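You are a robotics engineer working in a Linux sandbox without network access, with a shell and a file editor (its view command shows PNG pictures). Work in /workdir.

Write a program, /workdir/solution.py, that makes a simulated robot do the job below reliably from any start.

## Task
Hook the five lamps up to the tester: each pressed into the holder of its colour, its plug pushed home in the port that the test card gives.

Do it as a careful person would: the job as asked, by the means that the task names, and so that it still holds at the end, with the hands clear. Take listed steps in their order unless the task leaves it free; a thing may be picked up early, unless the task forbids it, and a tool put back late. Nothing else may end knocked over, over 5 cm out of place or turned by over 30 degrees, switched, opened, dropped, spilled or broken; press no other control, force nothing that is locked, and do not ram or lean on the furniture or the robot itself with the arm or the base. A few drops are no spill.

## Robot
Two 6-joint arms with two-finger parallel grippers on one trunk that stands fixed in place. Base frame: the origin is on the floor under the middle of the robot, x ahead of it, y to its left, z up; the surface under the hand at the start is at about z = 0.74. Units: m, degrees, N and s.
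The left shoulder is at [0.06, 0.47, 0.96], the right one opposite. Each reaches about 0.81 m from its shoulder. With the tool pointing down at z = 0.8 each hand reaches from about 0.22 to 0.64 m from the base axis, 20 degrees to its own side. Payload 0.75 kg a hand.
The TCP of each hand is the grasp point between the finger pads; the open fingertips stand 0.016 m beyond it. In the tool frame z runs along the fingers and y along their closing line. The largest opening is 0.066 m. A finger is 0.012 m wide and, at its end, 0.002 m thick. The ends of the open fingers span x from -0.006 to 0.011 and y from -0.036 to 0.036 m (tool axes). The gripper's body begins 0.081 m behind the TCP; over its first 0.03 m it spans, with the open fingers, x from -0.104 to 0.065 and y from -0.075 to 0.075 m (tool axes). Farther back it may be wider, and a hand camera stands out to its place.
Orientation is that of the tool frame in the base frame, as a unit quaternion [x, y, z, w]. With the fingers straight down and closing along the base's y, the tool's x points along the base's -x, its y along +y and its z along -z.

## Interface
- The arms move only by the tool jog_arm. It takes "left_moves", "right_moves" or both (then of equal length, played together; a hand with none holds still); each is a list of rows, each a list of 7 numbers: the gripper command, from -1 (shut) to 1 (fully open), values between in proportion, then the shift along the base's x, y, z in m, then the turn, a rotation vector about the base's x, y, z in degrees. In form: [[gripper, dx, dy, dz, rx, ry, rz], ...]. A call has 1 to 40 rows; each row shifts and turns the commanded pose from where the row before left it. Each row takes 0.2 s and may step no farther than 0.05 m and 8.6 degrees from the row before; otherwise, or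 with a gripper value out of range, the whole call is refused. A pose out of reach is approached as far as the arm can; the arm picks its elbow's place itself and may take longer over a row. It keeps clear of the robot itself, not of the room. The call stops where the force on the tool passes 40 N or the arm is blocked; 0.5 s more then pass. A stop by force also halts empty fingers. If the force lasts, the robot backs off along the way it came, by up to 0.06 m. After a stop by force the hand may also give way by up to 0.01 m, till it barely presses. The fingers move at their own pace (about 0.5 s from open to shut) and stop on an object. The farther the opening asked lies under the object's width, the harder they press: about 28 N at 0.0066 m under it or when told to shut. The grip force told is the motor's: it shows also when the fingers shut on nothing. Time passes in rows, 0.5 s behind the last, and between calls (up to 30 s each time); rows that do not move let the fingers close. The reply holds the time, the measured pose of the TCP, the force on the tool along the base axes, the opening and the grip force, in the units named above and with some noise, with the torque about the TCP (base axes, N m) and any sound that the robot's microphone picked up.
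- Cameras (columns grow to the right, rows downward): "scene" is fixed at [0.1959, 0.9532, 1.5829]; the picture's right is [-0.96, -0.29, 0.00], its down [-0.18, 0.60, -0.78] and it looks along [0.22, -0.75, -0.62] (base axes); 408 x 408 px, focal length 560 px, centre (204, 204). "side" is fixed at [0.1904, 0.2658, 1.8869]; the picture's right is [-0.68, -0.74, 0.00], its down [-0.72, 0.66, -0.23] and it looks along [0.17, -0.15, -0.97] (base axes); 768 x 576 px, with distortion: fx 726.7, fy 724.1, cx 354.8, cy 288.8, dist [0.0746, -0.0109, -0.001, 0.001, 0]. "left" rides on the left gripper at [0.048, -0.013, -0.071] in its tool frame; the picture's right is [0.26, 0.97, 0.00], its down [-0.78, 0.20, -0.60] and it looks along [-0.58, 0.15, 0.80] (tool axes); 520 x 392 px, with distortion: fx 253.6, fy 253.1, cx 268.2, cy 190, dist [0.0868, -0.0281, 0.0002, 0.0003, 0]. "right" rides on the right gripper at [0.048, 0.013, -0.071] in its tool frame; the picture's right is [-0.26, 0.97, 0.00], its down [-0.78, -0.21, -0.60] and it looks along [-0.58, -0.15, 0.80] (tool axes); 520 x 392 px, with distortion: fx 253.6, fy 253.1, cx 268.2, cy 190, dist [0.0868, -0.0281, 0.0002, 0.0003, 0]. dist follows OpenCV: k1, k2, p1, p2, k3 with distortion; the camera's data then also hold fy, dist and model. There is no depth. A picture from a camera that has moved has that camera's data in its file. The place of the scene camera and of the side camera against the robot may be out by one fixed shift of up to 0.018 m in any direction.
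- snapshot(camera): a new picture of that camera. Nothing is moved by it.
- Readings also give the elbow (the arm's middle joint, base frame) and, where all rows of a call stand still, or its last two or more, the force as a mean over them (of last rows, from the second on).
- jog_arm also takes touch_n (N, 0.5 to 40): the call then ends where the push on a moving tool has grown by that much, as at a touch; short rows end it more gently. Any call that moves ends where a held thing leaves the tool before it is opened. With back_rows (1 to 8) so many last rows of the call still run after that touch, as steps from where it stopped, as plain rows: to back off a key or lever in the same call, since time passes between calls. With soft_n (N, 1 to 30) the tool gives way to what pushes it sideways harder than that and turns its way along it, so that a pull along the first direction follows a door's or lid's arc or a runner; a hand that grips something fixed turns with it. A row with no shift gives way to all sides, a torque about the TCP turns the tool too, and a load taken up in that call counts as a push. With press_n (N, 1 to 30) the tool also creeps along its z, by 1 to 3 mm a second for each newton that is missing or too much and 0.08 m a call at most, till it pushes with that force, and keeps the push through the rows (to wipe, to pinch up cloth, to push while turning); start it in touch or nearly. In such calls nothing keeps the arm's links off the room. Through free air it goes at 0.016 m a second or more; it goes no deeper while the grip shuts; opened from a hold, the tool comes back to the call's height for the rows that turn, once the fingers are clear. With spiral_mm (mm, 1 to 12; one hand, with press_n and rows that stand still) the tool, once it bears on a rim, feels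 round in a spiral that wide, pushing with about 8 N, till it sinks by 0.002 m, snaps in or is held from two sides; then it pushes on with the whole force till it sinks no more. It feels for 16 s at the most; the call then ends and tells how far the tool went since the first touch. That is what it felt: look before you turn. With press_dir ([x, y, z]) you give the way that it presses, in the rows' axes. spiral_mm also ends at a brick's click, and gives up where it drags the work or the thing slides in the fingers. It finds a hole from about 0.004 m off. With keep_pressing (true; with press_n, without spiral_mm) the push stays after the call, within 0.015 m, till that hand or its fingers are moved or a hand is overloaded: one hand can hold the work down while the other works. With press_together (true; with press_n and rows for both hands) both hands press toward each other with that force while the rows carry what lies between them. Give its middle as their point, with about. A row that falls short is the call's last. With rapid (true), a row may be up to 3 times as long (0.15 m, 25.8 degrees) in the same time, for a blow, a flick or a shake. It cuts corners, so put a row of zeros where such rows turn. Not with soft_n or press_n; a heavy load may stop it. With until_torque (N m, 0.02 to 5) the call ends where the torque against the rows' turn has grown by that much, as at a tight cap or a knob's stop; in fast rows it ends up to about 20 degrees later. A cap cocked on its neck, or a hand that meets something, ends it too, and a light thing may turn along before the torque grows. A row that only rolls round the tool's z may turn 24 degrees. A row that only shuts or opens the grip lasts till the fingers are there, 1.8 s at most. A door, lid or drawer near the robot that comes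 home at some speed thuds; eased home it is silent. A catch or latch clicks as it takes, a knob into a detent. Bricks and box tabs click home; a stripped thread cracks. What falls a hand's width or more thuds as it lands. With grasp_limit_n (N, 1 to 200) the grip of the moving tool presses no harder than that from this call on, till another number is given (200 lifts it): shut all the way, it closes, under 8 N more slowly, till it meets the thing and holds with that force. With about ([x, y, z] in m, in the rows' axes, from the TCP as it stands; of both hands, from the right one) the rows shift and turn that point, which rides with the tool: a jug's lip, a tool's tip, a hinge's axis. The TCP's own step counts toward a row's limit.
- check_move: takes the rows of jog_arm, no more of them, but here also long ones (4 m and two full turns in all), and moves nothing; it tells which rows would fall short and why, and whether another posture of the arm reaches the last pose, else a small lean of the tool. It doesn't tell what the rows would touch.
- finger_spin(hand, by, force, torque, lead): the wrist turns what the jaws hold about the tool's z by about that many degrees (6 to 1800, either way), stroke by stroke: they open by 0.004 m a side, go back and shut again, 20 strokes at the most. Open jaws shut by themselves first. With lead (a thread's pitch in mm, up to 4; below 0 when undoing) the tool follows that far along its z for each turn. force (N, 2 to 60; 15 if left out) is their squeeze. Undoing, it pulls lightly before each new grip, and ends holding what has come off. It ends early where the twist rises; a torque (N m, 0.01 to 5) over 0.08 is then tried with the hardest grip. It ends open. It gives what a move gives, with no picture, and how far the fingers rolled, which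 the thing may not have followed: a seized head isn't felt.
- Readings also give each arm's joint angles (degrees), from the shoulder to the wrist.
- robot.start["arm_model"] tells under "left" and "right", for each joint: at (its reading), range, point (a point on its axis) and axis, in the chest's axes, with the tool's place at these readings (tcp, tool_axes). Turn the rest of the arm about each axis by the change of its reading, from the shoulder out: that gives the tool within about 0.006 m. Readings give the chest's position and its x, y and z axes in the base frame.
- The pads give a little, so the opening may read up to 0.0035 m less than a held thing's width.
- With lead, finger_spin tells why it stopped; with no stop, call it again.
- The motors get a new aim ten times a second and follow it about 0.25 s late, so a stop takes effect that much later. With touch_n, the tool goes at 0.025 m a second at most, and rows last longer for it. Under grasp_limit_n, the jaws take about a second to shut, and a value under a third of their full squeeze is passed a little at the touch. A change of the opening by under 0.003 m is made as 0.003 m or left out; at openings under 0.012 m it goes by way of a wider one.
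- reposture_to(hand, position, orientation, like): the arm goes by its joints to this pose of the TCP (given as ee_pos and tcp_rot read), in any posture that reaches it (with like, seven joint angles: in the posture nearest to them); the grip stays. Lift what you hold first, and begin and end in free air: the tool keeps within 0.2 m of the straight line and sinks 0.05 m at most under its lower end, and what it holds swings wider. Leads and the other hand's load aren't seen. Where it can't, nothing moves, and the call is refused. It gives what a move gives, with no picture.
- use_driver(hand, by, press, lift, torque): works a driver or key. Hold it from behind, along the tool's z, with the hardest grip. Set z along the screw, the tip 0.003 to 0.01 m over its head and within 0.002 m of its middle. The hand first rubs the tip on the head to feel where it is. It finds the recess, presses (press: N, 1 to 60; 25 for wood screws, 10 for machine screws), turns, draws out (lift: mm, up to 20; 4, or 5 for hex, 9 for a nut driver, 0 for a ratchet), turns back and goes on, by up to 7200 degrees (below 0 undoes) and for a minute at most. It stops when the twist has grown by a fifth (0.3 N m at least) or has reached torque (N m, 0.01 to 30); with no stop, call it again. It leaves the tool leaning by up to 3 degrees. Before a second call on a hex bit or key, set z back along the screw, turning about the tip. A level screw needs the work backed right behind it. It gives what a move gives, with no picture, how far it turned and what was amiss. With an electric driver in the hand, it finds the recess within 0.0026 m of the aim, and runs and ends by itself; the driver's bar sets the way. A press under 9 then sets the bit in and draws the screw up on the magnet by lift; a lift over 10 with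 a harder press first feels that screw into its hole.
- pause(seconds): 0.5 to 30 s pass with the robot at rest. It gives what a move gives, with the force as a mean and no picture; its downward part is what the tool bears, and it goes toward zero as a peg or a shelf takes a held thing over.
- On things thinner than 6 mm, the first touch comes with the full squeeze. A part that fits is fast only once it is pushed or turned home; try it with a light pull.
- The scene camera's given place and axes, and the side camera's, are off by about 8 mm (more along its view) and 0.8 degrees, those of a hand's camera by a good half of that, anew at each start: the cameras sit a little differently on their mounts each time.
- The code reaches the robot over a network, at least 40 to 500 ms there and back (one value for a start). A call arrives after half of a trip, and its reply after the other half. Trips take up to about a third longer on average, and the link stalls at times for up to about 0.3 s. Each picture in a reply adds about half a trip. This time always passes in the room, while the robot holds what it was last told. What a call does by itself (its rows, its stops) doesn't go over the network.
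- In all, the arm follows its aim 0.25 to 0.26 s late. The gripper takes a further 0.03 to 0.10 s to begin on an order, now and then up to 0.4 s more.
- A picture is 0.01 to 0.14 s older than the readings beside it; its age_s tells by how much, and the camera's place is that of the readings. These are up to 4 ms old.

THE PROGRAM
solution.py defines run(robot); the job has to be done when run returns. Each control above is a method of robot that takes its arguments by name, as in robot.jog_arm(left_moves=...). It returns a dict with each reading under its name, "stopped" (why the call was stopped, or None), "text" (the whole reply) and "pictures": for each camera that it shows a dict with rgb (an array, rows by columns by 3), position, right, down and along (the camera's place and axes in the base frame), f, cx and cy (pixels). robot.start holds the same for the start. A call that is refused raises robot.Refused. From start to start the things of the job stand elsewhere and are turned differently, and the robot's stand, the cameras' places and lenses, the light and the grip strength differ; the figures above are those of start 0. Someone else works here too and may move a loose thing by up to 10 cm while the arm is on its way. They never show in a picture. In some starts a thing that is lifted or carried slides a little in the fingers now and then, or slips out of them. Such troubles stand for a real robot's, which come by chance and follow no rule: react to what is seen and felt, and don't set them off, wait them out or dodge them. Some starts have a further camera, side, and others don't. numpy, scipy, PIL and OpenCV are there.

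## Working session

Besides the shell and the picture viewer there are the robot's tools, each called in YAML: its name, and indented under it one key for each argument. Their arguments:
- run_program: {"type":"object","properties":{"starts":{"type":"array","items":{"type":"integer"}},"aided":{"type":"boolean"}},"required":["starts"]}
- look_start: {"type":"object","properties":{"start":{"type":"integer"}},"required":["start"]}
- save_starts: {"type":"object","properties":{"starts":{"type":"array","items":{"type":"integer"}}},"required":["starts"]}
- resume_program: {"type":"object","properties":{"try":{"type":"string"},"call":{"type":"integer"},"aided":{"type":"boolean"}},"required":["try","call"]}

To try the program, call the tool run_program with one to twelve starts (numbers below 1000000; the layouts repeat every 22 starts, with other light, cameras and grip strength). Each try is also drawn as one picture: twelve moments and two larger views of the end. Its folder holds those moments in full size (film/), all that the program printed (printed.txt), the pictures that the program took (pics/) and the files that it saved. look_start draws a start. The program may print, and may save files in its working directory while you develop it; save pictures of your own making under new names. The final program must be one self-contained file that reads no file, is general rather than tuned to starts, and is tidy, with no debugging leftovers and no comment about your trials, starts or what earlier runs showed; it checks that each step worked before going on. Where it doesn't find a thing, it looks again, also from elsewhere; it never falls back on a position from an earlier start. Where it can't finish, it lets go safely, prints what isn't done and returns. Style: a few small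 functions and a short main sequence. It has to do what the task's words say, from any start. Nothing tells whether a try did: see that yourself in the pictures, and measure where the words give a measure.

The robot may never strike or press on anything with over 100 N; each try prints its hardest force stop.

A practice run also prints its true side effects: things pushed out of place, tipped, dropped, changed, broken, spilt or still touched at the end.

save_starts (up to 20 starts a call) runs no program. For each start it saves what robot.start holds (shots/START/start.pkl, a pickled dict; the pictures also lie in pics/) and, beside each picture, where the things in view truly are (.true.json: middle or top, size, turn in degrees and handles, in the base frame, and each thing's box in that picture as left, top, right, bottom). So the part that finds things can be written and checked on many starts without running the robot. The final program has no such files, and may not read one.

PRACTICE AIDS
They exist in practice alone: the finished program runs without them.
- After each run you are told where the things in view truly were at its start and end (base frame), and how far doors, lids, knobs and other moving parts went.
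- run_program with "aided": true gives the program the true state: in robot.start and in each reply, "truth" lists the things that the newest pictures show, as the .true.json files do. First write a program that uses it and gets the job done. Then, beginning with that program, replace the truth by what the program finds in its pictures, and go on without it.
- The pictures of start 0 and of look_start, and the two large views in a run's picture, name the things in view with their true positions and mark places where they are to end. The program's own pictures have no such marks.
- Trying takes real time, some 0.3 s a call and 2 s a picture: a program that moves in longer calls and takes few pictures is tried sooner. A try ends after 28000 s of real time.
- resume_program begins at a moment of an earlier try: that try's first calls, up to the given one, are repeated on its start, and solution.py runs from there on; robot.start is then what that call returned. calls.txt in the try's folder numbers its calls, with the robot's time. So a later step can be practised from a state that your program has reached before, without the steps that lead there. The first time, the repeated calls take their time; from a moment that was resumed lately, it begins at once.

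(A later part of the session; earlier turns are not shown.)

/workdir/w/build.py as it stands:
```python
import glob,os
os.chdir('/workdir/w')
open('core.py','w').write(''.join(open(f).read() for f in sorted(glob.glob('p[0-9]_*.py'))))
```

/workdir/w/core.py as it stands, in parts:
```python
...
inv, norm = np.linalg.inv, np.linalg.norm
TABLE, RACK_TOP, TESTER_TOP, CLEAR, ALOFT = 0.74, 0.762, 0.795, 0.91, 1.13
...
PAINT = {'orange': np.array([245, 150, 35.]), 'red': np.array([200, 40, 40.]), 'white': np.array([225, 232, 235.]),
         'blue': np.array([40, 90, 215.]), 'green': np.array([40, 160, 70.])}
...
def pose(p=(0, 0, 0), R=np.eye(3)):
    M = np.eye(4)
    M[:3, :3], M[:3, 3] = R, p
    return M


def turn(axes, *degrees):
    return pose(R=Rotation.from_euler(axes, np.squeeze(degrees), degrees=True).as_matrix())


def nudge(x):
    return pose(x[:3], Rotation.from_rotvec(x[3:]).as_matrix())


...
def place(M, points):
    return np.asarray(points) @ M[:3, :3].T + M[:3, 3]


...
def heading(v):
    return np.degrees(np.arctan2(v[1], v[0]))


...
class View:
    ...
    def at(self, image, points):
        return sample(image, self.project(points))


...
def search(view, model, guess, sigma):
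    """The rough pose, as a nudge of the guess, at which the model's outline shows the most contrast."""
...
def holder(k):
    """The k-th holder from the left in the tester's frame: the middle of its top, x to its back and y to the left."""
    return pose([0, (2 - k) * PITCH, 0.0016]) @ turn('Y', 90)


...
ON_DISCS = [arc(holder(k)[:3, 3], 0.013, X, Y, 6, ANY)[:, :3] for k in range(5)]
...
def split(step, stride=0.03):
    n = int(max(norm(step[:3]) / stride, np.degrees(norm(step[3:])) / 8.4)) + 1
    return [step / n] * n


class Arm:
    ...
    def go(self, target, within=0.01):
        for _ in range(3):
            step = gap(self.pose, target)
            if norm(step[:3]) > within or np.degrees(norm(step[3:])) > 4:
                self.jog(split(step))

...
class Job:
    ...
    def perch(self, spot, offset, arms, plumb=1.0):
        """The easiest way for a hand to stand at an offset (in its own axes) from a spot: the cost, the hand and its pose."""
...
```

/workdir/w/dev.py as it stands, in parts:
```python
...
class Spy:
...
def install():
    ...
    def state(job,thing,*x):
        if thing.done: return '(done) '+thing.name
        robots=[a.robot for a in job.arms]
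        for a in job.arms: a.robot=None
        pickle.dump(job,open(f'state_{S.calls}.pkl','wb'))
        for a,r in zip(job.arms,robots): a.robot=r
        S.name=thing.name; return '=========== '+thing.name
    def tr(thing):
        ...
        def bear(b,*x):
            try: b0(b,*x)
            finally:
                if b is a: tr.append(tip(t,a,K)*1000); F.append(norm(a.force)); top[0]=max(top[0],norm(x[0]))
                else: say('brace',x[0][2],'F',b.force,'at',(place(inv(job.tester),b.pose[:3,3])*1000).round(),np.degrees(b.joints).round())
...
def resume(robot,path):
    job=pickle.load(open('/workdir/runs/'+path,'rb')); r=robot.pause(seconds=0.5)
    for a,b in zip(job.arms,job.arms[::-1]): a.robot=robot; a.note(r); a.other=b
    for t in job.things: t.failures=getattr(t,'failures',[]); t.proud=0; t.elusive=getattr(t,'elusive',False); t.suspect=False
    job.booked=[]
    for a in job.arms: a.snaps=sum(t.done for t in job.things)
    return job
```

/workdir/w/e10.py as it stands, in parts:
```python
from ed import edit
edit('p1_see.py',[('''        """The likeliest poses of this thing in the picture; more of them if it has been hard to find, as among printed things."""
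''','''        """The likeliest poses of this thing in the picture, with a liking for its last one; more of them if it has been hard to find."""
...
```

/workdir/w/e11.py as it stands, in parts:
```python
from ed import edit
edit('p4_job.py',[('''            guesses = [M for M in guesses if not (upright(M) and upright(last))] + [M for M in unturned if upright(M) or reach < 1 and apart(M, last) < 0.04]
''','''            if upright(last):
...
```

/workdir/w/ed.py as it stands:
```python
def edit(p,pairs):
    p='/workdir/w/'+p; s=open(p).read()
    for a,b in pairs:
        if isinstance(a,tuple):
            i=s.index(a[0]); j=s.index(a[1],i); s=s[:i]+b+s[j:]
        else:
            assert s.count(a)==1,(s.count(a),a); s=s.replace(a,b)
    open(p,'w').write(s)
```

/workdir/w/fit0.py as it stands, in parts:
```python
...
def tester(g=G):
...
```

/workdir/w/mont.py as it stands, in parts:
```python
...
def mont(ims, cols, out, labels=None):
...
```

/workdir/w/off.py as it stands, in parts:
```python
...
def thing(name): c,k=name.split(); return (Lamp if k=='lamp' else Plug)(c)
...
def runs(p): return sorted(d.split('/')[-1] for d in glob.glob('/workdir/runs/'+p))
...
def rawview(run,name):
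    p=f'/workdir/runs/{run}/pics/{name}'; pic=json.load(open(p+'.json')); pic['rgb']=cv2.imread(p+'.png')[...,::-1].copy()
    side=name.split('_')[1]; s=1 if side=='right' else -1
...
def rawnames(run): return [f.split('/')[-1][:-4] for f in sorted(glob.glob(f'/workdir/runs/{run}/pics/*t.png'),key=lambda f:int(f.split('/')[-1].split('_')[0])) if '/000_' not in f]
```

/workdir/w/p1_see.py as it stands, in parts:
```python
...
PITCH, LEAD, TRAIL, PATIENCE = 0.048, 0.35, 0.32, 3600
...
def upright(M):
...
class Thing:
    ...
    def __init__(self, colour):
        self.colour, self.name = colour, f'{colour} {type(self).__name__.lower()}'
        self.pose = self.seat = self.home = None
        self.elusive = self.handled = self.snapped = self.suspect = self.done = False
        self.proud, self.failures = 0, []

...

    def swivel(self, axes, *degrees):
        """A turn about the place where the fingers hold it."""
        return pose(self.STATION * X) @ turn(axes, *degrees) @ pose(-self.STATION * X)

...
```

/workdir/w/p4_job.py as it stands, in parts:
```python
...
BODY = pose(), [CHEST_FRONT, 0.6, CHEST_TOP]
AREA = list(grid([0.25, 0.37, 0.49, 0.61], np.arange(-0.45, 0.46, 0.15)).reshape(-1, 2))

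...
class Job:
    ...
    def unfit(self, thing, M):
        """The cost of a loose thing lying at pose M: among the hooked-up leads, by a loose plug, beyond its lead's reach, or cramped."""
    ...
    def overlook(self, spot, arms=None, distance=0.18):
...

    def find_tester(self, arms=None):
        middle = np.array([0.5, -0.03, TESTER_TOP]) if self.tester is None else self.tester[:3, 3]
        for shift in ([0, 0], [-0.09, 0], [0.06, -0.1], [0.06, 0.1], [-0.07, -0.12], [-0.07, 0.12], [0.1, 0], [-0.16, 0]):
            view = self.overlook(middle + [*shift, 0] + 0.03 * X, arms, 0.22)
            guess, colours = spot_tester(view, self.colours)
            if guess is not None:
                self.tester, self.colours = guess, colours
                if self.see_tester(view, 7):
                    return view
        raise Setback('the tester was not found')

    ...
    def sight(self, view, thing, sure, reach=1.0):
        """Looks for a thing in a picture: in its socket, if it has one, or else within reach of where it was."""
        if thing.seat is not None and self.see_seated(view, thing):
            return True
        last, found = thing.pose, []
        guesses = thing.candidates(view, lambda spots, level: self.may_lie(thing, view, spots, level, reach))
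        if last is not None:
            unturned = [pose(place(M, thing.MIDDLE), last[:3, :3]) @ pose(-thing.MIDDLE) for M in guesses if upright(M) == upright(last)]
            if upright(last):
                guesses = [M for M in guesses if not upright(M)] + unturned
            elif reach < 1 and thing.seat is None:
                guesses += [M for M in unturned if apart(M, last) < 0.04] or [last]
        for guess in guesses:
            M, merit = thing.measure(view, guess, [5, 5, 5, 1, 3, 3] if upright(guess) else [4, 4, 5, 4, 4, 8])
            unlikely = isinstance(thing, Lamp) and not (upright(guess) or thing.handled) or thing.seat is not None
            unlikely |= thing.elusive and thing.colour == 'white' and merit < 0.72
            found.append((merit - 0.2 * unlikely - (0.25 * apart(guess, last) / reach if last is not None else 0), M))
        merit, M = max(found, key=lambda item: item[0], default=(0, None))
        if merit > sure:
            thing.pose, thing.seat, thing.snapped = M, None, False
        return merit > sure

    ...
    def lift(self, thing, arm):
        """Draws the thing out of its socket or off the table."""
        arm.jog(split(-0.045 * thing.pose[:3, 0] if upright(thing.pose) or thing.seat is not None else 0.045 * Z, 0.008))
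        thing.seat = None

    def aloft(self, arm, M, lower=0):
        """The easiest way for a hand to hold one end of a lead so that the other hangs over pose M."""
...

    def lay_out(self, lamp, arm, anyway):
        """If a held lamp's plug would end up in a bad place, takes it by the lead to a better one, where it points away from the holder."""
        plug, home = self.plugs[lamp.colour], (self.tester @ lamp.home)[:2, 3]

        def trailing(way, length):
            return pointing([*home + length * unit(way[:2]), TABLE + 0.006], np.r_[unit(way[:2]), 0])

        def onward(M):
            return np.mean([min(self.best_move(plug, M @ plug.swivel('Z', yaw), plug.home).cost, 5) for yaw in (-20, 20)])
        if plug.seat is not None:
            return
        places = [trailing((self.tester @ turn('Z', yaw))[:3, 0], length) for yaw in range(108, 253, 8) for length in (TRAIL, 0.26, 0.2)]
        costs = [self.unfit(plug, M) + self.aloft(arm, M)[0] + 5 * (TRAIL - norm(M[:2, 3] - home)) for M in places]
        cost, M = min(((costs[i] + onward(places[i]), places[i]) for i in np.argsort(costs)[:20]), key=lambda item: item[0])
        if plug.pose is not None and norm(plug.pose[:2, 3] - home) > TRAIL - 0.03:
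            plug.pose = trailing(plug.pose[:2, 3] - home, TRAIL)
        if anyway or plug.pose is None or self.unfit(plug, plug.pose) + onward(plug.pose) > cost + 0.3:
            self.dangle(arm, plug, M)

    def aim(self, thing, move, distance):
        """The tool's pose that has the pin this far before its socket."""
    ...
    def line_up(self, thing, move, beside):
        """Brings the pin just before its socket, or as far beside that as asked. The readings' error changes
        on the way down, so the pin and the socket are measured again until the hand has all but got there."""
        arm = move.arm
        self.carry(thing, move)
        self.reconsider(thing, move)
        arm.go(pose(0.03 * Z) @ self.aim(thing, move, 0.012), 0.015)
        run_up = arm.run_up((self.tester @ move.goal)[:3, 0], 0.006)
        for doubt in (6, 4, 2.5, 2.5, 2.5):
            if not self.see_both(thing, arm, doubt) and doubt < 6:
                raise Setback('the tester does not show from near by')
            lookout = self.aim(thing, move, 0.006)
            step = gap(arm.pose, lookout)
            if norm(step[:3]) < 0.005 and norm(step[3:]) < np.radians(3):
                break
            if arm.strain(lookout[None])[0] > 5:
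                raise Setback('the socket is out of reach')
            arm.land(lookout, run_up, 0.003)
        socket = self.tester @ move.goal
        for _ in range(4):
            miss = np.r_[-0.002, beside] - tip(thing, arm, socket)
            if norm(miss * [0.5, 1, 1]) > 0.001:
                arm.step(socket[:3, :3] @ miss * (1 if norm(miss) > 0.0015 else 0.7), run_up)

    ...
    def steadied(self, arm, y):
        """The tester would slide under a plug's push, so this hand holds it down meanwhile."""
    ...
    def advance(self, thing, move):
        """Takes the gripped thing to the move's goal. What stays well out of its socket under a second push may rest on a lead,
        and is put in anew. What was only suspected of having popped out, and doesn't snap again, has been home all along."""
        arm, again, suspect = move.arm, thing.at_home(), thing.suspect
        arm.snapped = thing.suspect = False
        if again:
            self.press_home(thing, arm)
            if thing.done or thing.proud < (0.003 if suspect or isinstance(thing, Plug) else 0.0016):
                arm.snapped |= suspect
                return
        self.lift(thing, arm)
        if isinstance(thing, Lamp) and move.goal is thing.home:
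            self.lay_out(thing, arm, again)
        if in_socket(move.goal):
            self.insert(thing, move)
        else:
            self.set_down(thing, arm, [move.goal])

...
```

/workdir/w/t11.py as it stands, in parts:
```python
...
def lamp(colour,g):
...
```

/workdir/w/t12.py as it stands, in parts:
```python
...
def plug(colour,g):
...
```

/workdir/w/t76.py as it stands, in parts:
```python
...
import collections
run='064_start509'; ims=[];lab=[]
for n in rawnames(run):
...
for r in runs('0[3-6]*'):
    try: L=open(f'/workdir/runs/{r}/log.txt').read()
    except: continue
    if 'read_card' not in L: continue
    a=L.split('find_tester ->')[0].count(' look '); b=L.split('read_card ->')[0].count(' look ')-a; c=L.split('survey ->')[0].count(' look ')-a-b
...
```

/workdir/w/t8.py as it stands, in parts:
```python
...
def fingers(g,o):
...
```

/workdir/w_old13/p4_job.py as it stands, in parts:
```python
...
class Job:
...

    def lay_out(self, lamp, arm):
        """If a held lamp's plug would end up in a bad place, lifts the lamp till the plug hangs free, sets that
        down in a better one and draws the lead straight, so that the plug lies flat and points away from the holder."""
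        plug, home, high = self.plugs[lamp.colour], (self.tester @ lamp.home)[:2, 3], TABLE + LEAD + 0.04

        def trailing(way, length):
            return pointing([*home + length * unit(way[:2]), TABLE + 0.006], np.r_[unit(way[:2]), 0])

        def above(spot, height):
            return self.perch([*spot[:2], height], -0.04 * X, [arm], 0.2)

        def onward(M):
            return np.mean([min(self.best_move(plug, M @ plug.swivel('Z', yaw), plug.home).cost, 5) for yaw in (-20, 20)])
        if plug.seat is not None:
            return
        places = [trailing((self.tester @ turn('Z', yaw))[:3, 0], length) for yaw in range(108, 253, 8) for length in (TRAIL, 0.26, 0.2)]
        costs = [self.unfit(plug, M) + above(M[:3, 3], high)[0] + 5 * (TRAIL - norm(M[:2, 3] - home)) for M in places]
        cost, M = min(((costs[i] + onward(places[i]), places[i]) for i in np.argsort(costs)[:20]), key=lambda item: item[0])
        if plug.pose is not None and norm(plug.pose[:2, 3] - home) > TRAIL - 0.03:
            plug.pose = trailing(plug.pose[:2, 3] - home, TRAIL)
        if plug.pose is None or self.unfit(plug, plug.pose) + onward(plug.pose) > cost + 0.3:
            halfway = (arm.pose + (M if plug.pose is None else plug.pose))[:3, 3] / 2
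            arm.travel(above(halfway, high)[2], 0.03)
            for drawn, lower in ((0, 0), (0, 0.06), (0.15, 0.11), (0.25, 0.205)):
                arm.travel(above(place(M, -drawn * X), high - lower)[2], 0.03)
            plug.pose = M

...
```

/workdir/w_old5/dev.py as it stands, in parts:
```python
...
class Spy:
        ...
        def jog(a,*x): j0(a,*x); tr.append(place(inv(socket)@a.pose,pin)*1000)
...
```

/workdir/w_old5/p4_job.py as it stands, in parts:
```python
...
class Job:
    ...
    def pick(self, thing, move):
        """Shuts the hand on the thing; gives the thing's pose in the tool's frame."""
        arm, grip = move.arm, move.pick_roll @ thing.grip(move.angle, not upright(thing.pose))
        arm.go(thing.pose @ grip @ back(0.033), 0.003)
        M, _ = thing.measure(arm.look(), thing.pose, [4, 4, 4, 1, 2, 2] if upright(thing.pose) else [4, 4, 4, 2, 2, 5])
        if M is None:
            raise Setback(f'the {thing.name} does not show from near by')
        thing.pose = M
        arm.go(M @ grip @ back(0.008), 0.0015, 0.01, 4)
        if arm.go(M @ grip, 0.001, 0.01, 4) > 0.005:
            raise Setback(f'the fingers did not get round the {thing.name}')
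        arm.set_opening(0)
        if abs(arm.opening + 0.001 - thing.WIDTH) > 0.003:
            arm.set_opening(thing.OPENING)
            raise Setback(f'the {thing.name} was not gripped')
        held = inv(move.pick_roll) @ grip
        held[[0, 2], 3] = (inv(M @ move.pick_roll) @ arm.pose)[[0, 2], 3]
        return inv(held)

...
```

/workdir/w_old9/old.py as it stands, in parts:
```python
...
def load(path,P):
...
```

View /workdir/w/m2.png

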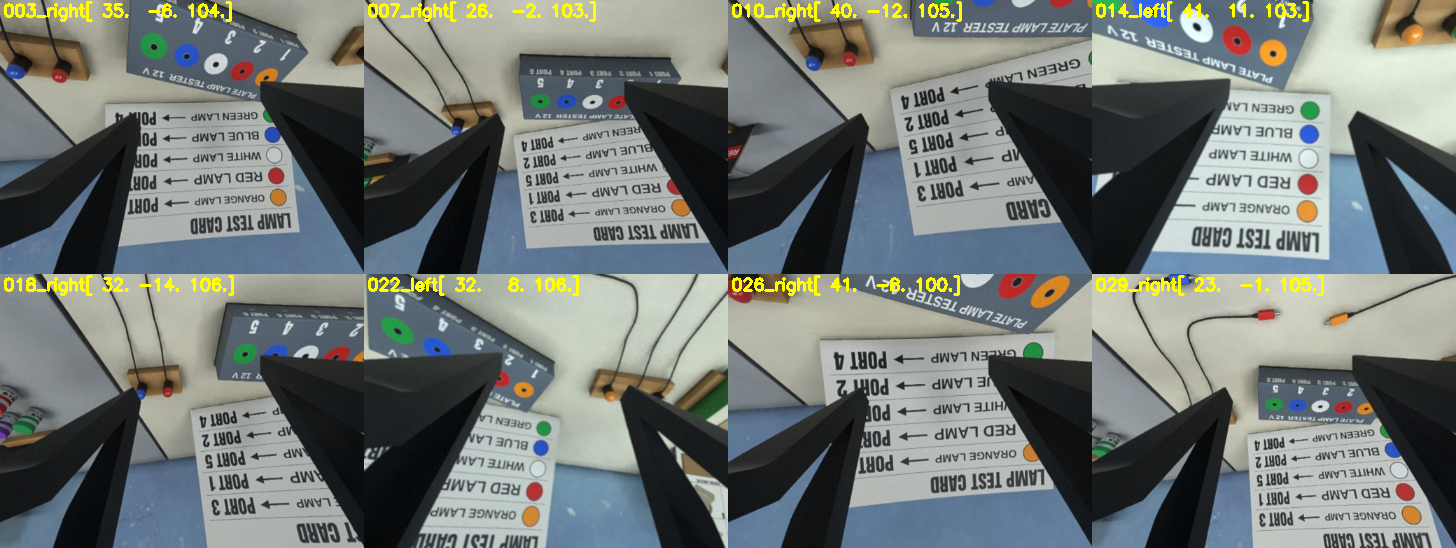

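```bash
cd /workdir/w; cat > t77.py <<'EOF'
from off import *
job=pickle.load(open(sorted(glob.glob('/workdir/runs/063_start400/state_*'),key=lambda f:int(f.split('_')[-1][:-4]))[0],'rb'))
job.tester=None
for t in job.things: t.pose=None
V={s:rawview('064_start509',n) for s,n in (('right','003_right'),('left','014_left'))}
rng=np.random.default_rng(0); N=1500
T=np.array([pose([rng.uniform(.39,.6),rng.uniform(-.2,.12),TESTER_TOP])@turn('Z',rng.uniform(-22,22)) for _ in range(N)])
E={s:np.array([nudge(np.r_[rng.normal(0,.006,3),np.radians(rng.normal(0,2.5,3))]) for _ in range(N)]) for s in V}
pts=np.array(ON_DISCS).reshape(-1,3)
C={}
for dx in np.arange(-.18,.121,.01):
  for dy in np.arange(-.16,.161,.02):
    c,arm,tool=job.perch(np.array([.53+dx,-.03+dy,TESTER_TOP]),[0.04,0,-0.22],job.arms)
    v=V[arm.side]; cam=tool@arm.mount; v.camera=np.eye(4)
    M=E[arm.side]@inv(cam)@T
    P=pts@M[:,:3,:3].swapaxes(1,2)+M[:,None,:3,3]
    C[round(dx,2)+0,round(dy,2)+0]=v.at(v.free,P).reshape(N,5,6).mean(2).min(1)>0.6
pickle.dump(C,open('cov.pkl','wb'))
old=[(0,0),(-.09,0),(.06,-.1),(.06,.1),(-.07,-.12),(-.07,.12),(.1,0),(-.16,0)]
def cover(L):
    m=np.zeros(N,bool); o=[]
    for k in L: m|=C[k]; o.append(round(m.mean(),3))
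    return o
print(np.array(cover(old)))
for L in ([],[(0,0),(-.09,0)]):
    L=list(L)
    while len(L)<16:
        m=np.any([C[k] for k in L]+[np.zeros(N,bool)],0); L.append(max(C,key=lambda k:(C[k]&~m).sum()))
    print(np.array(L).tolist(),np.array(cover(L)))
EOF
time python3 t77.py
```

```text
[0.489 0.798 0.825 0.906 0.913 0.963 0.968 0.989]
[[-0.06, 0.02], [0.03, 0.02], [-0.13, 0.04], [-0.08, -0.02], [-0.06, 0.04], [-0.18, -0.14], [-0.01, 0.08], [-0.18, -0.16], [-0.18, -0.16], [-0.18, -0.16], [-0.18, -0.16], [-0.18, -0.16], [-0.18, -0.16], [-0.18, -0.16], [-0.18, -0.16], [-0.18, -0.16]] [0.586 0.805 0.918 0.977 0.991 0.999 1.    1.    1.    1.    1.    1.    1.    1.    1.    1.   ]
[[0.0, 0.0], [-0.09, 0.0], [-0.11, 0.04], [0.01, 0.1], [-0.18, -0.14], [-0.06, 0.02], [-0.18, 0.04], [-0.18, -0.16], [-0.18, -0.16], [-0.18, -0.16], [-0.18, -0.16], [-0.18, -0.16], [-0.18, -0.16], [-0.18, -0.16], [-0.18, -0.16], [-0.18, -0.16]] [0.489 0.798 0.929 0.975 0.991 0.999 1.    1.    1.    1.    1.    1.    1.    1.    1.    1.   ]
real	0m5.493s
user	0m5.417s
sys	0m0.109s
```

```bash
cd /workdir; grep -n -iE "stopped|snap |pop" runs/064_start503/calls.txt | head; head -5 runs/064_start503/calls.txt | cut -c1-200; ls runs/064_start503/pics | grep png | wc -l
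```

```text
1 3.7 s jog_arm
2 5.9 s jog_arm
3 6.4 s snapshot
4 12.7 s jog_arm
5 13.1 s snapshot
156
```

```bash
cd /workdir/w; cat > t78.py <<'EOF'
import pickle,numpy as np
C=pickle.load(open('cov.pkl','rb'))
def g(k): return C[min(C,key=lambda c:abs(c[0]-k[0])+abs(c[1]-k[1]))]
def cover(L):
    m=np.cumsum([g(k) for k in L],0); return (m>0).mean(1).round(3),(m[-1]>1).mean(),(m[-1]>2).mean()
old=np.array([(0,0),(-.09,0),(.06,-.1),(.06,.1),(-.07,-.12),(-.07,.12),(.1,0),(-.16,0)])
print(cover(np.r_[old,old+[-.03,.04],old+[.03,-.04]]))
G=sorted([(x,y) for x in np.arange(-.18,.1,.06) for y in np.arange(-.12,.13,.04)],key=lambda k:np.hypot(k[0]+.02,k[1])); print(len(G),cover(G))
new=np.array([(0,0),(-.09,0),(-.11,.04),(.01,.1),(.06,-.1),(-.06,.02),(-.07,-.12),(-.18,.04),(.1,0),(-.07,.12)])
print(cover(np.r_[new,new+[-.03,-.04]]))
EOF
python3 t78.py; cat > t79.py <<'EOF'
from off import *
run=sys.argv[1]; N=rawnames(run); a,b,s=map(int,sys.argv[2:5]); ims=[];lab=[]; z=float(sys.argv[5])
for i in range(a,min(b,len(N)),s):
    ims.append(cv2.resize(cv2.imread(f'/workdir/runs/{run}/pics/{N[i]}.png'),None,fx=z,fy=z,interpolation=cv2.INTER_AREA)); lab.append(f'{i} {N[i][:5]}')
mont(ims,int(3/z),'m2.png',lab)
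EOF
python3 t79.py 064_start503 10 156 3 0.375
```

```text
(array([0.489, 0.798, 0.825, 0.906, 0.913, 0.963, 0.968, 0.989, 0.995,
       0.998, 0.999, 0.999, 0.999, 0.999, 0.999, 1.   , 1.   , 1.   ,
       1.   , 1.   , 1.   , 1.   , 1.   , 1.   ]), np.float64(0.9986666666666667), np.float64(0.994))
35 (array([0.489, 0.731, 0.781, 0.843, 0.852, 0.941, 0.95 , 0.951, 0.953,
       0.953, 0.954, 0.955, 0.969, 0.994, 0.994, 1.   , 1.   , 1.   ,
       1.   , 1.   , 1.   , 1.   , 1.   , 1.   , 1.   , 1.   , 1.   ,
       1.   , 1.   , 1.   , 1.   , 1.   , 1.   , 1.   , 1.   ]), np.float64(1.0), np.float64(1.0))
(array([0.489, 0.798, 0.929, 0.975, 0.988, 0.997, 0.998, 0.999, 0.999,
       0.999, 0.999, 1.   , 1.   , 1.   , 1.   , 1.   , 1.   , 1.   ,
       1.   , 1.   ]), np.float64(1.0), np.float64(0.9986666666666667))
```

View /workdir/w/m2.png

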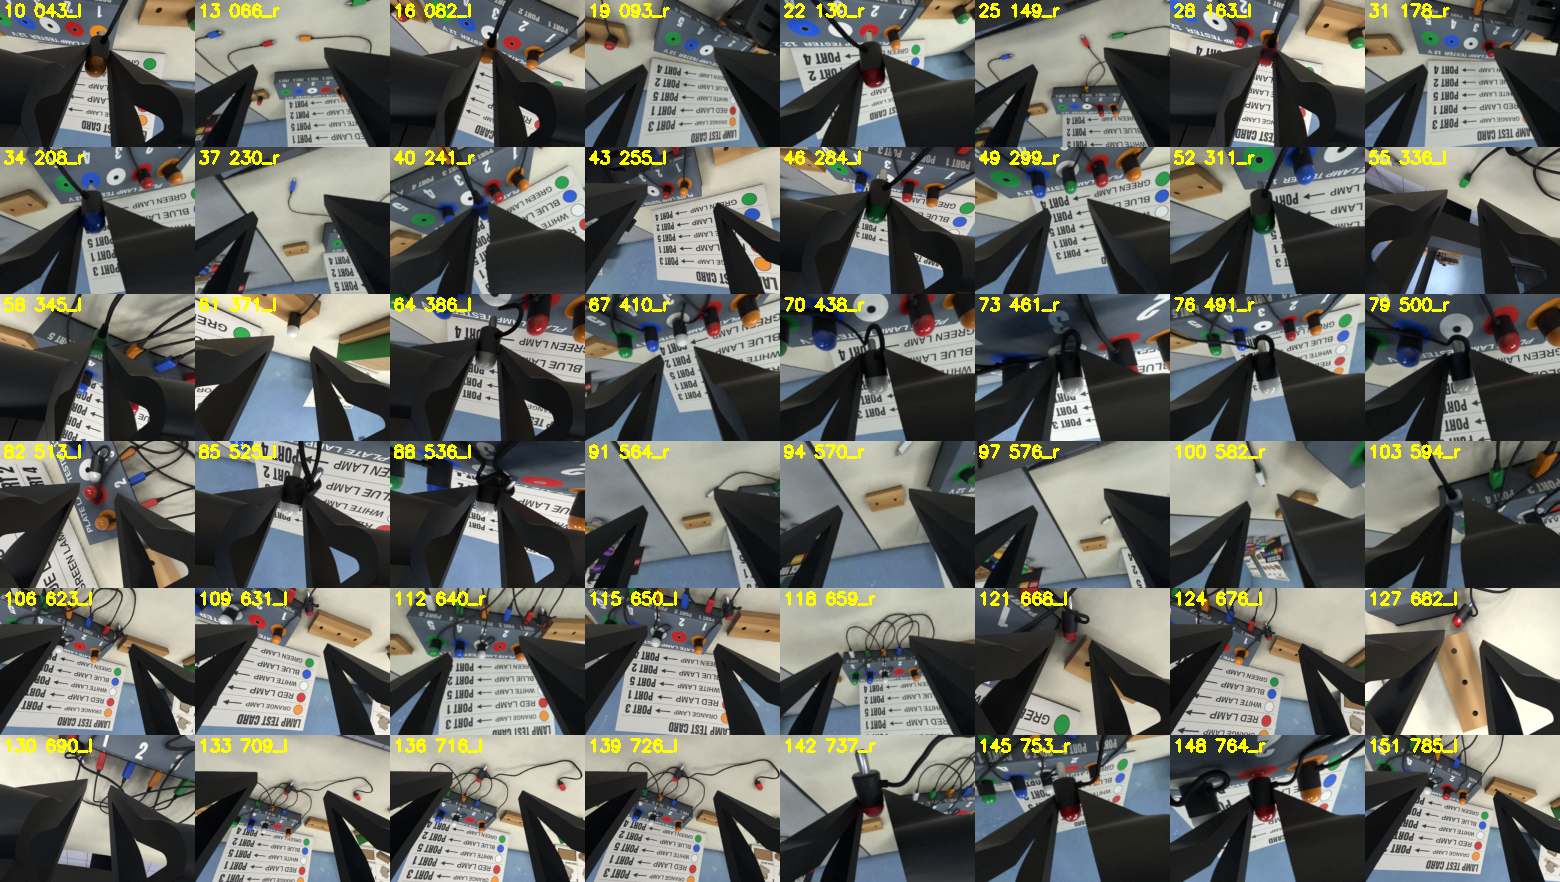

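```bash
cd /workdir/w; python3 t79.py 064_start503 63 91 1 0.5
```

```text
(no output)
```

View /workdir/w/m2.png

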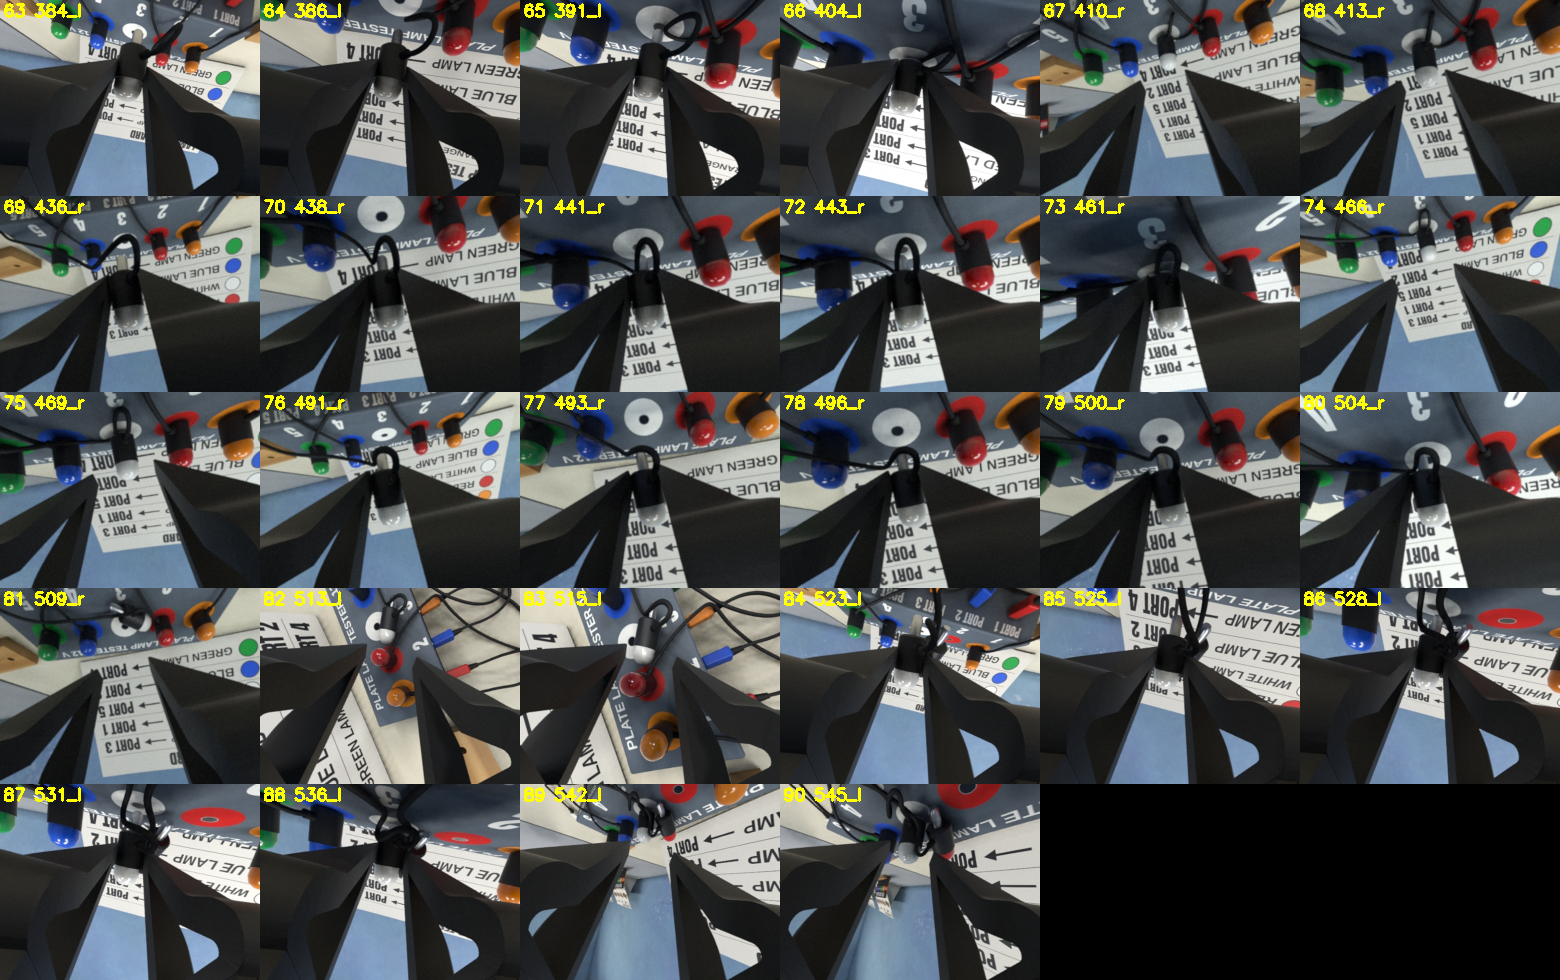

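```bash
cd /workdir/w; cat > t80.py <<'EOF'
from off import *
import collections
rows=[]
for r in runs('0[3-6]*'):
    try: L=open(f'/workdir/runs/{r}/log.txt').read()
    except: continue
    if 'read_card' not in L: continue
    yaw=0
    for part in L.split('===========')[1:]:
        name=part.split('\n')[0].strip()
        if 'lamp' not in name: continue
        ev=[]
        T=re.findall(r'fit tester [\d.]+ \((-?\d+),(-?\d+),-?\d+ h(-?\d+) e-?\d+\) d',part)
        if not T: continue
        tx,ty,yaw=map(float,T[-1])
        for l in part.split('\n'):
            m=re.search(r'(laid|left) \((-?\d+),(-?\d+),-?\d+ h(-?\d+)',l)
            if m:
                k=list(PAINT).index(name.split()[0]); h=np.array([tx,ty])+place(turn('Z',yaw),holder(k)[:3,3]*1000)[:2]; d=np.array([float(m[2]),float(m[3])])-h
                ev.append(('L',round((heading(d)-yaw)%360-180),round(norm(d))))
            if 'push SNAP' in l: ev.append('S')
            if 'push FAIL' in l: ev.append('F')
            m=re.search(r'see_seated -> .*true \[.*?, .*?, (.*?)\]',l)
            if m: ev.append(round((float(m[1])-.807)*1000))
        rows.append((r,name,ev))
print(len(rows))
C=collections.defaultdict(lambda:[0,0,0])
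for r,n,ev in rows:
    Ls=[e for e in ev if isinstance(e,tuple)]
    if Ls: b=abs(Ls[0][1])//15*15; C[b][0]+=1; C[b][1]+='F' in ev; C[b][2]+=ev.count('F')>1
    if ev.count('F')>1: print(r,n,ev[:22])
print(sorted(C.items()))
EOF
python3 t80.py
```

```text
581
052_start243 white lamp [('L', -47, 254), 'F', 3, 'F', 3, 'F', 75, 108, 112, 105, 99, 114, 108, 102, 98, -56, -56, -56, -56, -56, -56, -56]
059_start306 green lamp [('L', -53, 337), 3, 'F', 3, 'F', 3, 'F', 3, 'F', 3, 'F']
062_start337 white lamp [('L', -59, 333), ('L', 44, 260), 4, 'F', ('L', -60, 335), 'F', 4, 'F', ('L', -59, 329), 'F', 3, 'F', ('L', 47, 260), 'F', 3, 'F', ('L', -59, 328), 'F', 4, 'S']
[(0, [82, 7, 0]), (15, [103, 12, 0]), (30, [80, 7, 0]), (45, [124, 11, 3]), (60, [120, 8, 0]), (75, [11, 1, 0])]
```

```bash
cd /workdir/w; cat > e12.py <<'EOF'
from ed import edit
edit('p1_see.py',[('''    def swivel(self, axes, *degrees):
''','''    def unseat(self):
        self.seat, self.snapped, self.done = None, False, False

    def swivel(self, axes, *degrees):
'''),('''self.elusive = self.handled = self.snapped = self.suspect = self.done = False''','''self.elusive = self.handled = self.pinched = self.snapped = self.suspect = self.done = False''')])
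edit('p4_job.py',[('''AREA = list(''','''ROUND_TESTER = np.array([[3, 0], [-6, 0], [-8, 4], [4, 10], [9, -10], [-3, 2], [-4, -12], [-15, 4], [13, 0], [-4, 12]]) / 100
AREA = list('''),
('''        for shift in ([0, 0], [-0.09, 0], [0.06, -0.1], [0.06, 0.1], [-0.07, -0.12], [-0.07, 0.12], [0.1, 0], [-0.16, 0]):
            view = self.overlook(middle + [*shift, 0] + 0.03 * X, arms, 0.22)
''','''        for shift in np.r_[ROUND_TESTER, ROUND_TESTER - 0.035]:
            view = self.overlook(middle + [*shift, 0], arms, 0.22)
'''),
('''    def find_tester(self, arms=None):
''','''    def find_tester(self, arms=None):
        """Looks from one place after another till the tester's discs show past the fingers."""
'''),
('''            thing.pose, thing.seat, thing.snapped = M, None, False
''','''            thing.pose = M
            thing.unseat()
'''),
('''        arm.jog(split(-0.045 * thing.pose[:3, 0] if upright(thing.pose) or thing.seat is not None else 0.045 * Z, 0.008))
        thing.seat = None
''','''        with self.steadied(arm.other, thing.seat[1, 3]) if thing.snapped else contextlib.nullcontext():
            arm.jog(split(-0.045 * thing.pose[:3, 0] if upright(thing.pose) or thing.seat is not None else 0.045 * Z, 0.008))
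        thing.unseat()
'''),
('''            thing.seat = None
            arm.bear(0 * X, -0.03''','''            thing.unseat()
            arm.bear(0 * X, -0.03'''),
('''    def lay_out(self, lamp, arm, anyway):
        """If a held lamp's plug would end up in a bad place, takes it by the lead to a better one, where it points away from the holder."""
''','''    def lay_out(self, lamp, arm):
        """If a held lamp's plug would end up in a bad place, takes it by the lead to a better one, where it points away from the holder.
        A lead that was pinched under its lamp is laid out towards the front."""
'''),
('''        costs = [self.unfit(plug, M) + self.aloft(arm, M)[0] + 5 * (TRAIL - norm(M[:2, 3] - home)) for M in places]
''','''        costs = [self.unfit(plug, M) + self.aloft(arm, M)[0] + 5 * (TRAIL - norm(M[:2, 3] - home)) + 8 * lamp.pinched * (M[:3, 0] @ self.tester[:3, 1]) ** 4
                 for M in places]
'''),
('''        if anyway or plug.pose is None''','''        if lamp.pinched or plug.pose is None'''),
('''            self.lay_out(thing, arm, again)
''','''            thing.pinched |= again
            self.lay_out(thing, arm)
'''),
('''        arm.go(pose(0.03 * Z) @ self.aim(thing, move, 0.012), 0.015)
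''','''        for shift in (0.008 * Z - 0.08 * X, 0.008 * Z) if thing.pinched else (0.03 * Z,):    # coming in low draws a curled lead out
            arm.go(pose(shift) @ self.aim(thing, move, 0.012), 0.015)
''')])
EOF
python3 e12.py; cd ..; python3 w/build.py; python3 w/lint.py; grep -n "snapshot" runs/064_start503/calls.txt | sed -n '61,69p;74,76p' | cut -d: -f2 | tr '\n' '|'; echo; sed -n '368,380p' runs/064_start503/calls.txt | tr '\n' '|'; ls runs/052_start243/state*; grep -E "=====|push |laid" runs/052_start243/log.txt | grep -A6 "white lamp" | head -8 | cut -c1-100
sed -i 's/t.suspect=False$/t.suspect=False; t.pinched=getattr(t,"pinched",False)/' w/dev.py; grep -n pinched w/dev.py
```

```text
finger_model unused {'eye'}
read_digits unused {'middle'}
unknown attrs set()
never used set()
1501 lines, longest 190
308 802.9 s snapshot|325 845.3 s snapshot|327 851.3 s snapshot|337 880.6 s snapshot|339 883.6 s snapshot|343 891.7 s snapshot|356 922.5 s snapshot|361 940.2 s snapshot|364 946.5 s snapshot|410 1058.5 s snapshot|415 1066.9 s snapshot|418 1073.4 s snapshot|
368 953.4 s jog_arm|369 956.3 s jog_arm|370 959.1 s jog_arm|371 962.1 s jog_arm|372 965.0 s jog_arm|373 967.9 s jog_arm|374 970.8 s jog_arm|375 973.6 s jog_arm|376 976.6 s jog_arm|377 979.3 s jog_arm|378 983.0 s jog_arm|379 985.1 s jog_arm|380 994.3 s jog_arm|runs/052_start243/state_156.pkl
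runs/052_start243/state_194.pkl
runs/052_start243/state_225.pkl
runs/052_start243/state_263.pkl
runs/052_start243/state_28.pkl
runs/052_start243/state_460.pkl
runs/052_start243/state_491.pkl
runs/052_start243/state_534.pkl
runs/052_start243/state_58.pkl
runs/052_start243/state_804.pkl
runs/052_start243/state_821.pkl
runs/052_start243/state_99.pkl
 263   574 mount =========== white lamp
 276   607   laid (312,107,746 h133 e0)
 315   679    push FAIL 25.4N 7.6 7.7 7.9 9.3 9.5 10.3 10.8 13.8 15.3 16.8 17.9 (17.9 0.2 -8.7) F [1
 337   728   push FAIL 24.9N 7.2 7.5 8.2 8.2 8.3 8.6 8.5 10.3 11.5 13.3 13.6 14.1 (14.1 1.0 0.4) F [
 359   772   push FAIL 25.3N 8.3 8.6 8.9 9.2 9.3 9.3 9.4 9.9 11.5 13.0 15.9 17.3 (17.3 -0.6 -0.7) F 
 460   992 mount =========== blue lamp
 473  1020   laid (356,-340,746 h-122 e0)
--
146:    for t in job.things: t.failures=getattr(t,'failures',[]); t.proud=0; t.elusive=getattr(t,'elusive',False); t.suspect=False; t.pinched=getattr(t,"pinched",False)
```

save_starts:
  starts: [503]

```text
shots/503: start.pkl, pics/000_scene.true.json, pics/000_right.true.json, pics/000_left.true.json, pics/000_side.true.json
```

```bash
cd /workdir; ls; ls w; ls -d runs/* 2>/dev/null | tail -20; wc -l w/core.py; diff w/cand_064.py w/core.py
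```

```text
pics
runs
shots
solution.py
start0
w
w_old10
w_old11
w_old12
w_old13
w_old14
w_old15
w_old16
w_old5
w_old6
w_old7
w_old8
w_old9
__pycache__
bad.pkl
build.py
cand_064.py
cands.pkl
cands2.pkl
core.py
core_old.py
cov.pkl
dev.py
dev_old.py
devsol.py
discs.pkl
dl.sh
drop.py
drop2.py
e1.py
e10.py
e11.py
e12.py
e2.py
e3.py
e4.py
e9.py
ed.py
fishtest.py
fit0.py
front.npy
good_051.py
gt.pkl
held.pkl
held.py
hull.pkl
kin.py
layouts.py
lg.py
lint.py
lk.py
log.txt
loose.pkl
ls.py
lz.py
m1.png
m19.png
m2.png
m3.png
m41.png
masks.pkl
mixed.py
mont.py
mounts.pkl
multi.pkl
o1.txt
o2.txt
off.py
old.py
p1_see.py
p2_card.py
p3_arm.py
p4_job.py
rows.pkl
shape.py
sight.pkl
t10.py
t11.py
t12.py
t13.py
t14.py
t15.py
t16.py
t17.py
t18.py
t19.py
t2.py
t20.py
t21.py
t22.py
t23.py
t24.py
t25.py
t26.py
t27.py
t28.py
t29.py
t3.py
t30.py
t31.py
t32.py
t33.py
t34.py
t35.py
t36.py
t37.py
t38.py
t39.py
t4.py
t40.py
t41.py
t42.py
t43.py
t44.py
t45.py
t46.py
t47.py
t48.py
t49.py
t5.py
t50.py
t51.py
t52.py
t53.py
t54.py
t55.py
t56.py
t57.py
t58.py
t59.py
t6.py
t60.py
t61.py
t62.py
t63.py
t64.py
t65.py
t66.py
t67.py
t68.py
t69.py
t7.py
t70.py
t71.py
t72.py
t73.py
t74.py
t75.py
t76.py
t77.py
t78.py
t79.py
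t8.py
t80.py
t81.py
t82.py
t83.py
t84.py
t85.py
t86.py
t87.py
t88.py
t89.py
t9.py
top.npy
tr.py
trk.py
v.py
vv.py
x1.py
runs/063_start400
runs/063_start404
runs/063_start405
runs/063_start406
runs/063_start408
runs/063_start414
runs/063_start416
runs/063_start419
runs/064_start500
runs/064_start501
runs/064_start502
runs/064_start503
runs/064_start504
runs/064_start505
runs/064_start506
runs/064_start507
runs/064_start508
runs/064_start509
runs/064_start510
runs/064_start511
1500 w/core.py
345c345
<         self.elusive = self.handled = self.snapped = self.suspect = self.done = False
---
>         self.elusive = self.handled = self.pinched = self.snapped = self.suspect = self.done = False
351a352,354
>     def unseat(self):
>         self.seat, self.snapped, self.done = None, False, False
> 
775a779
> ROUND_TESTER = np.array([[3, 0], [-6, 0], [-8, 4], [4, 10], [9, -10], [-3, 2], [-4, -12], [-15, 4], [13, 0], [-4, 12]]) / 100
992a997
>         """Looks from one place after another till the tester's discs show past the fingers."""
994,995c999,1000
<         for shift in ([0, 0], [-0.09, 0], [0.06, -0.1], [0.06, 0.1], [-0.07, -0.12], [-0.07, 0.12], [0.1, 0], [-0.16, 0]):
<             view = self.overlook(middle + [*shift, 0] + 0.03 * X, arms, 0.22)
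---
>         for shift in np.r_[ROUND_TESTER, ROUND_TESTER - 0.035]:
>             view = self.overlook(middle + [*shift, 0], arms, 0.22)
1058c1063,1064
<             thing.pose, thing.seat, thing.snapped = M, None, False
---
>             thing.pose = M
>             thing.unseat()
1154,1155c1160,1162
<         arm.jog(split(-0.045 * thing.pose[:3, 0] if upright(thing.pose) or thing.seat is not None else 0.045 * Z, 0.008))
<         thing.seat = None
---
>         with self.steadied(arm.other, thing.seat[1, 3]) if thing.snapped else contextlib.nullcontext():
>             arm.jog(split(-0.045 * thing.pose[:3, 0] if upright(thing.pose) or thing.seat is not None else 0.045 * Z, 0.008))
>         thing.unseat()
1168,1169c1175,1177
<     def lay_out(self, lamp, arm, anyway):
<         """If a held lamp's plug would end up in a bad place, takes it by the lead to a better one, where it points away from the holder."""
---
>     def lay_out(self, lamp, arm):
>         """If a held lamp's plug would end up in a bad place, takes it by the lead to a better one, where it points away from the holder.
>         A lead that was pinched under its lamp is laid out towards the front."""
1180c1188,1189
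<         costs = [self.unfit(plug, M) + self.aloft(arm, M)[0] + 5 * (TRAIL - norm(M[:2, 3] - home)) for M in places]
---
>         costs = [self.unfit(plug, M) + self.aloft(arm, M)[0] + 5 * (TRAIL - norm(M[:2, 3] - home)) + 8 * lamp.pinched * (M[:3, 0] @ self.tester[:3, 1]) ** 4
>                  for M in places]
1184c1193
<         if anyway or plug.pose is None or self.unfit(plug, plug.pose) + onward(plug.pose) > cost + 0.3:
---
>         if lamp.pinched or plug.pose is None or self.unfit(plug, plug.pose) + onward(plug.pose) > cost + 0.3:
1227c1236,1237
<         arm.go(pose(0.03 * Z) @ self.aim(thing, move, 0.012), 0.015)
---
>         for shift in (0.008 * Z - 0.08 * X, 0.008 * Z) if thing.pinched else (0.03 * Z,):    # coming in low draws a curled lead out
>             arm.go(pose(shift) @ self.aim(thing, move, 0.012), 0.015)
1365c1375
<             thing.seat = None
---
>             thing.unseat()
1381c1391,1392
<             self.lay_out(thing, arm, again)
---
>             thing.pinched |= again
>             self.lay_out(thing, arm)
```

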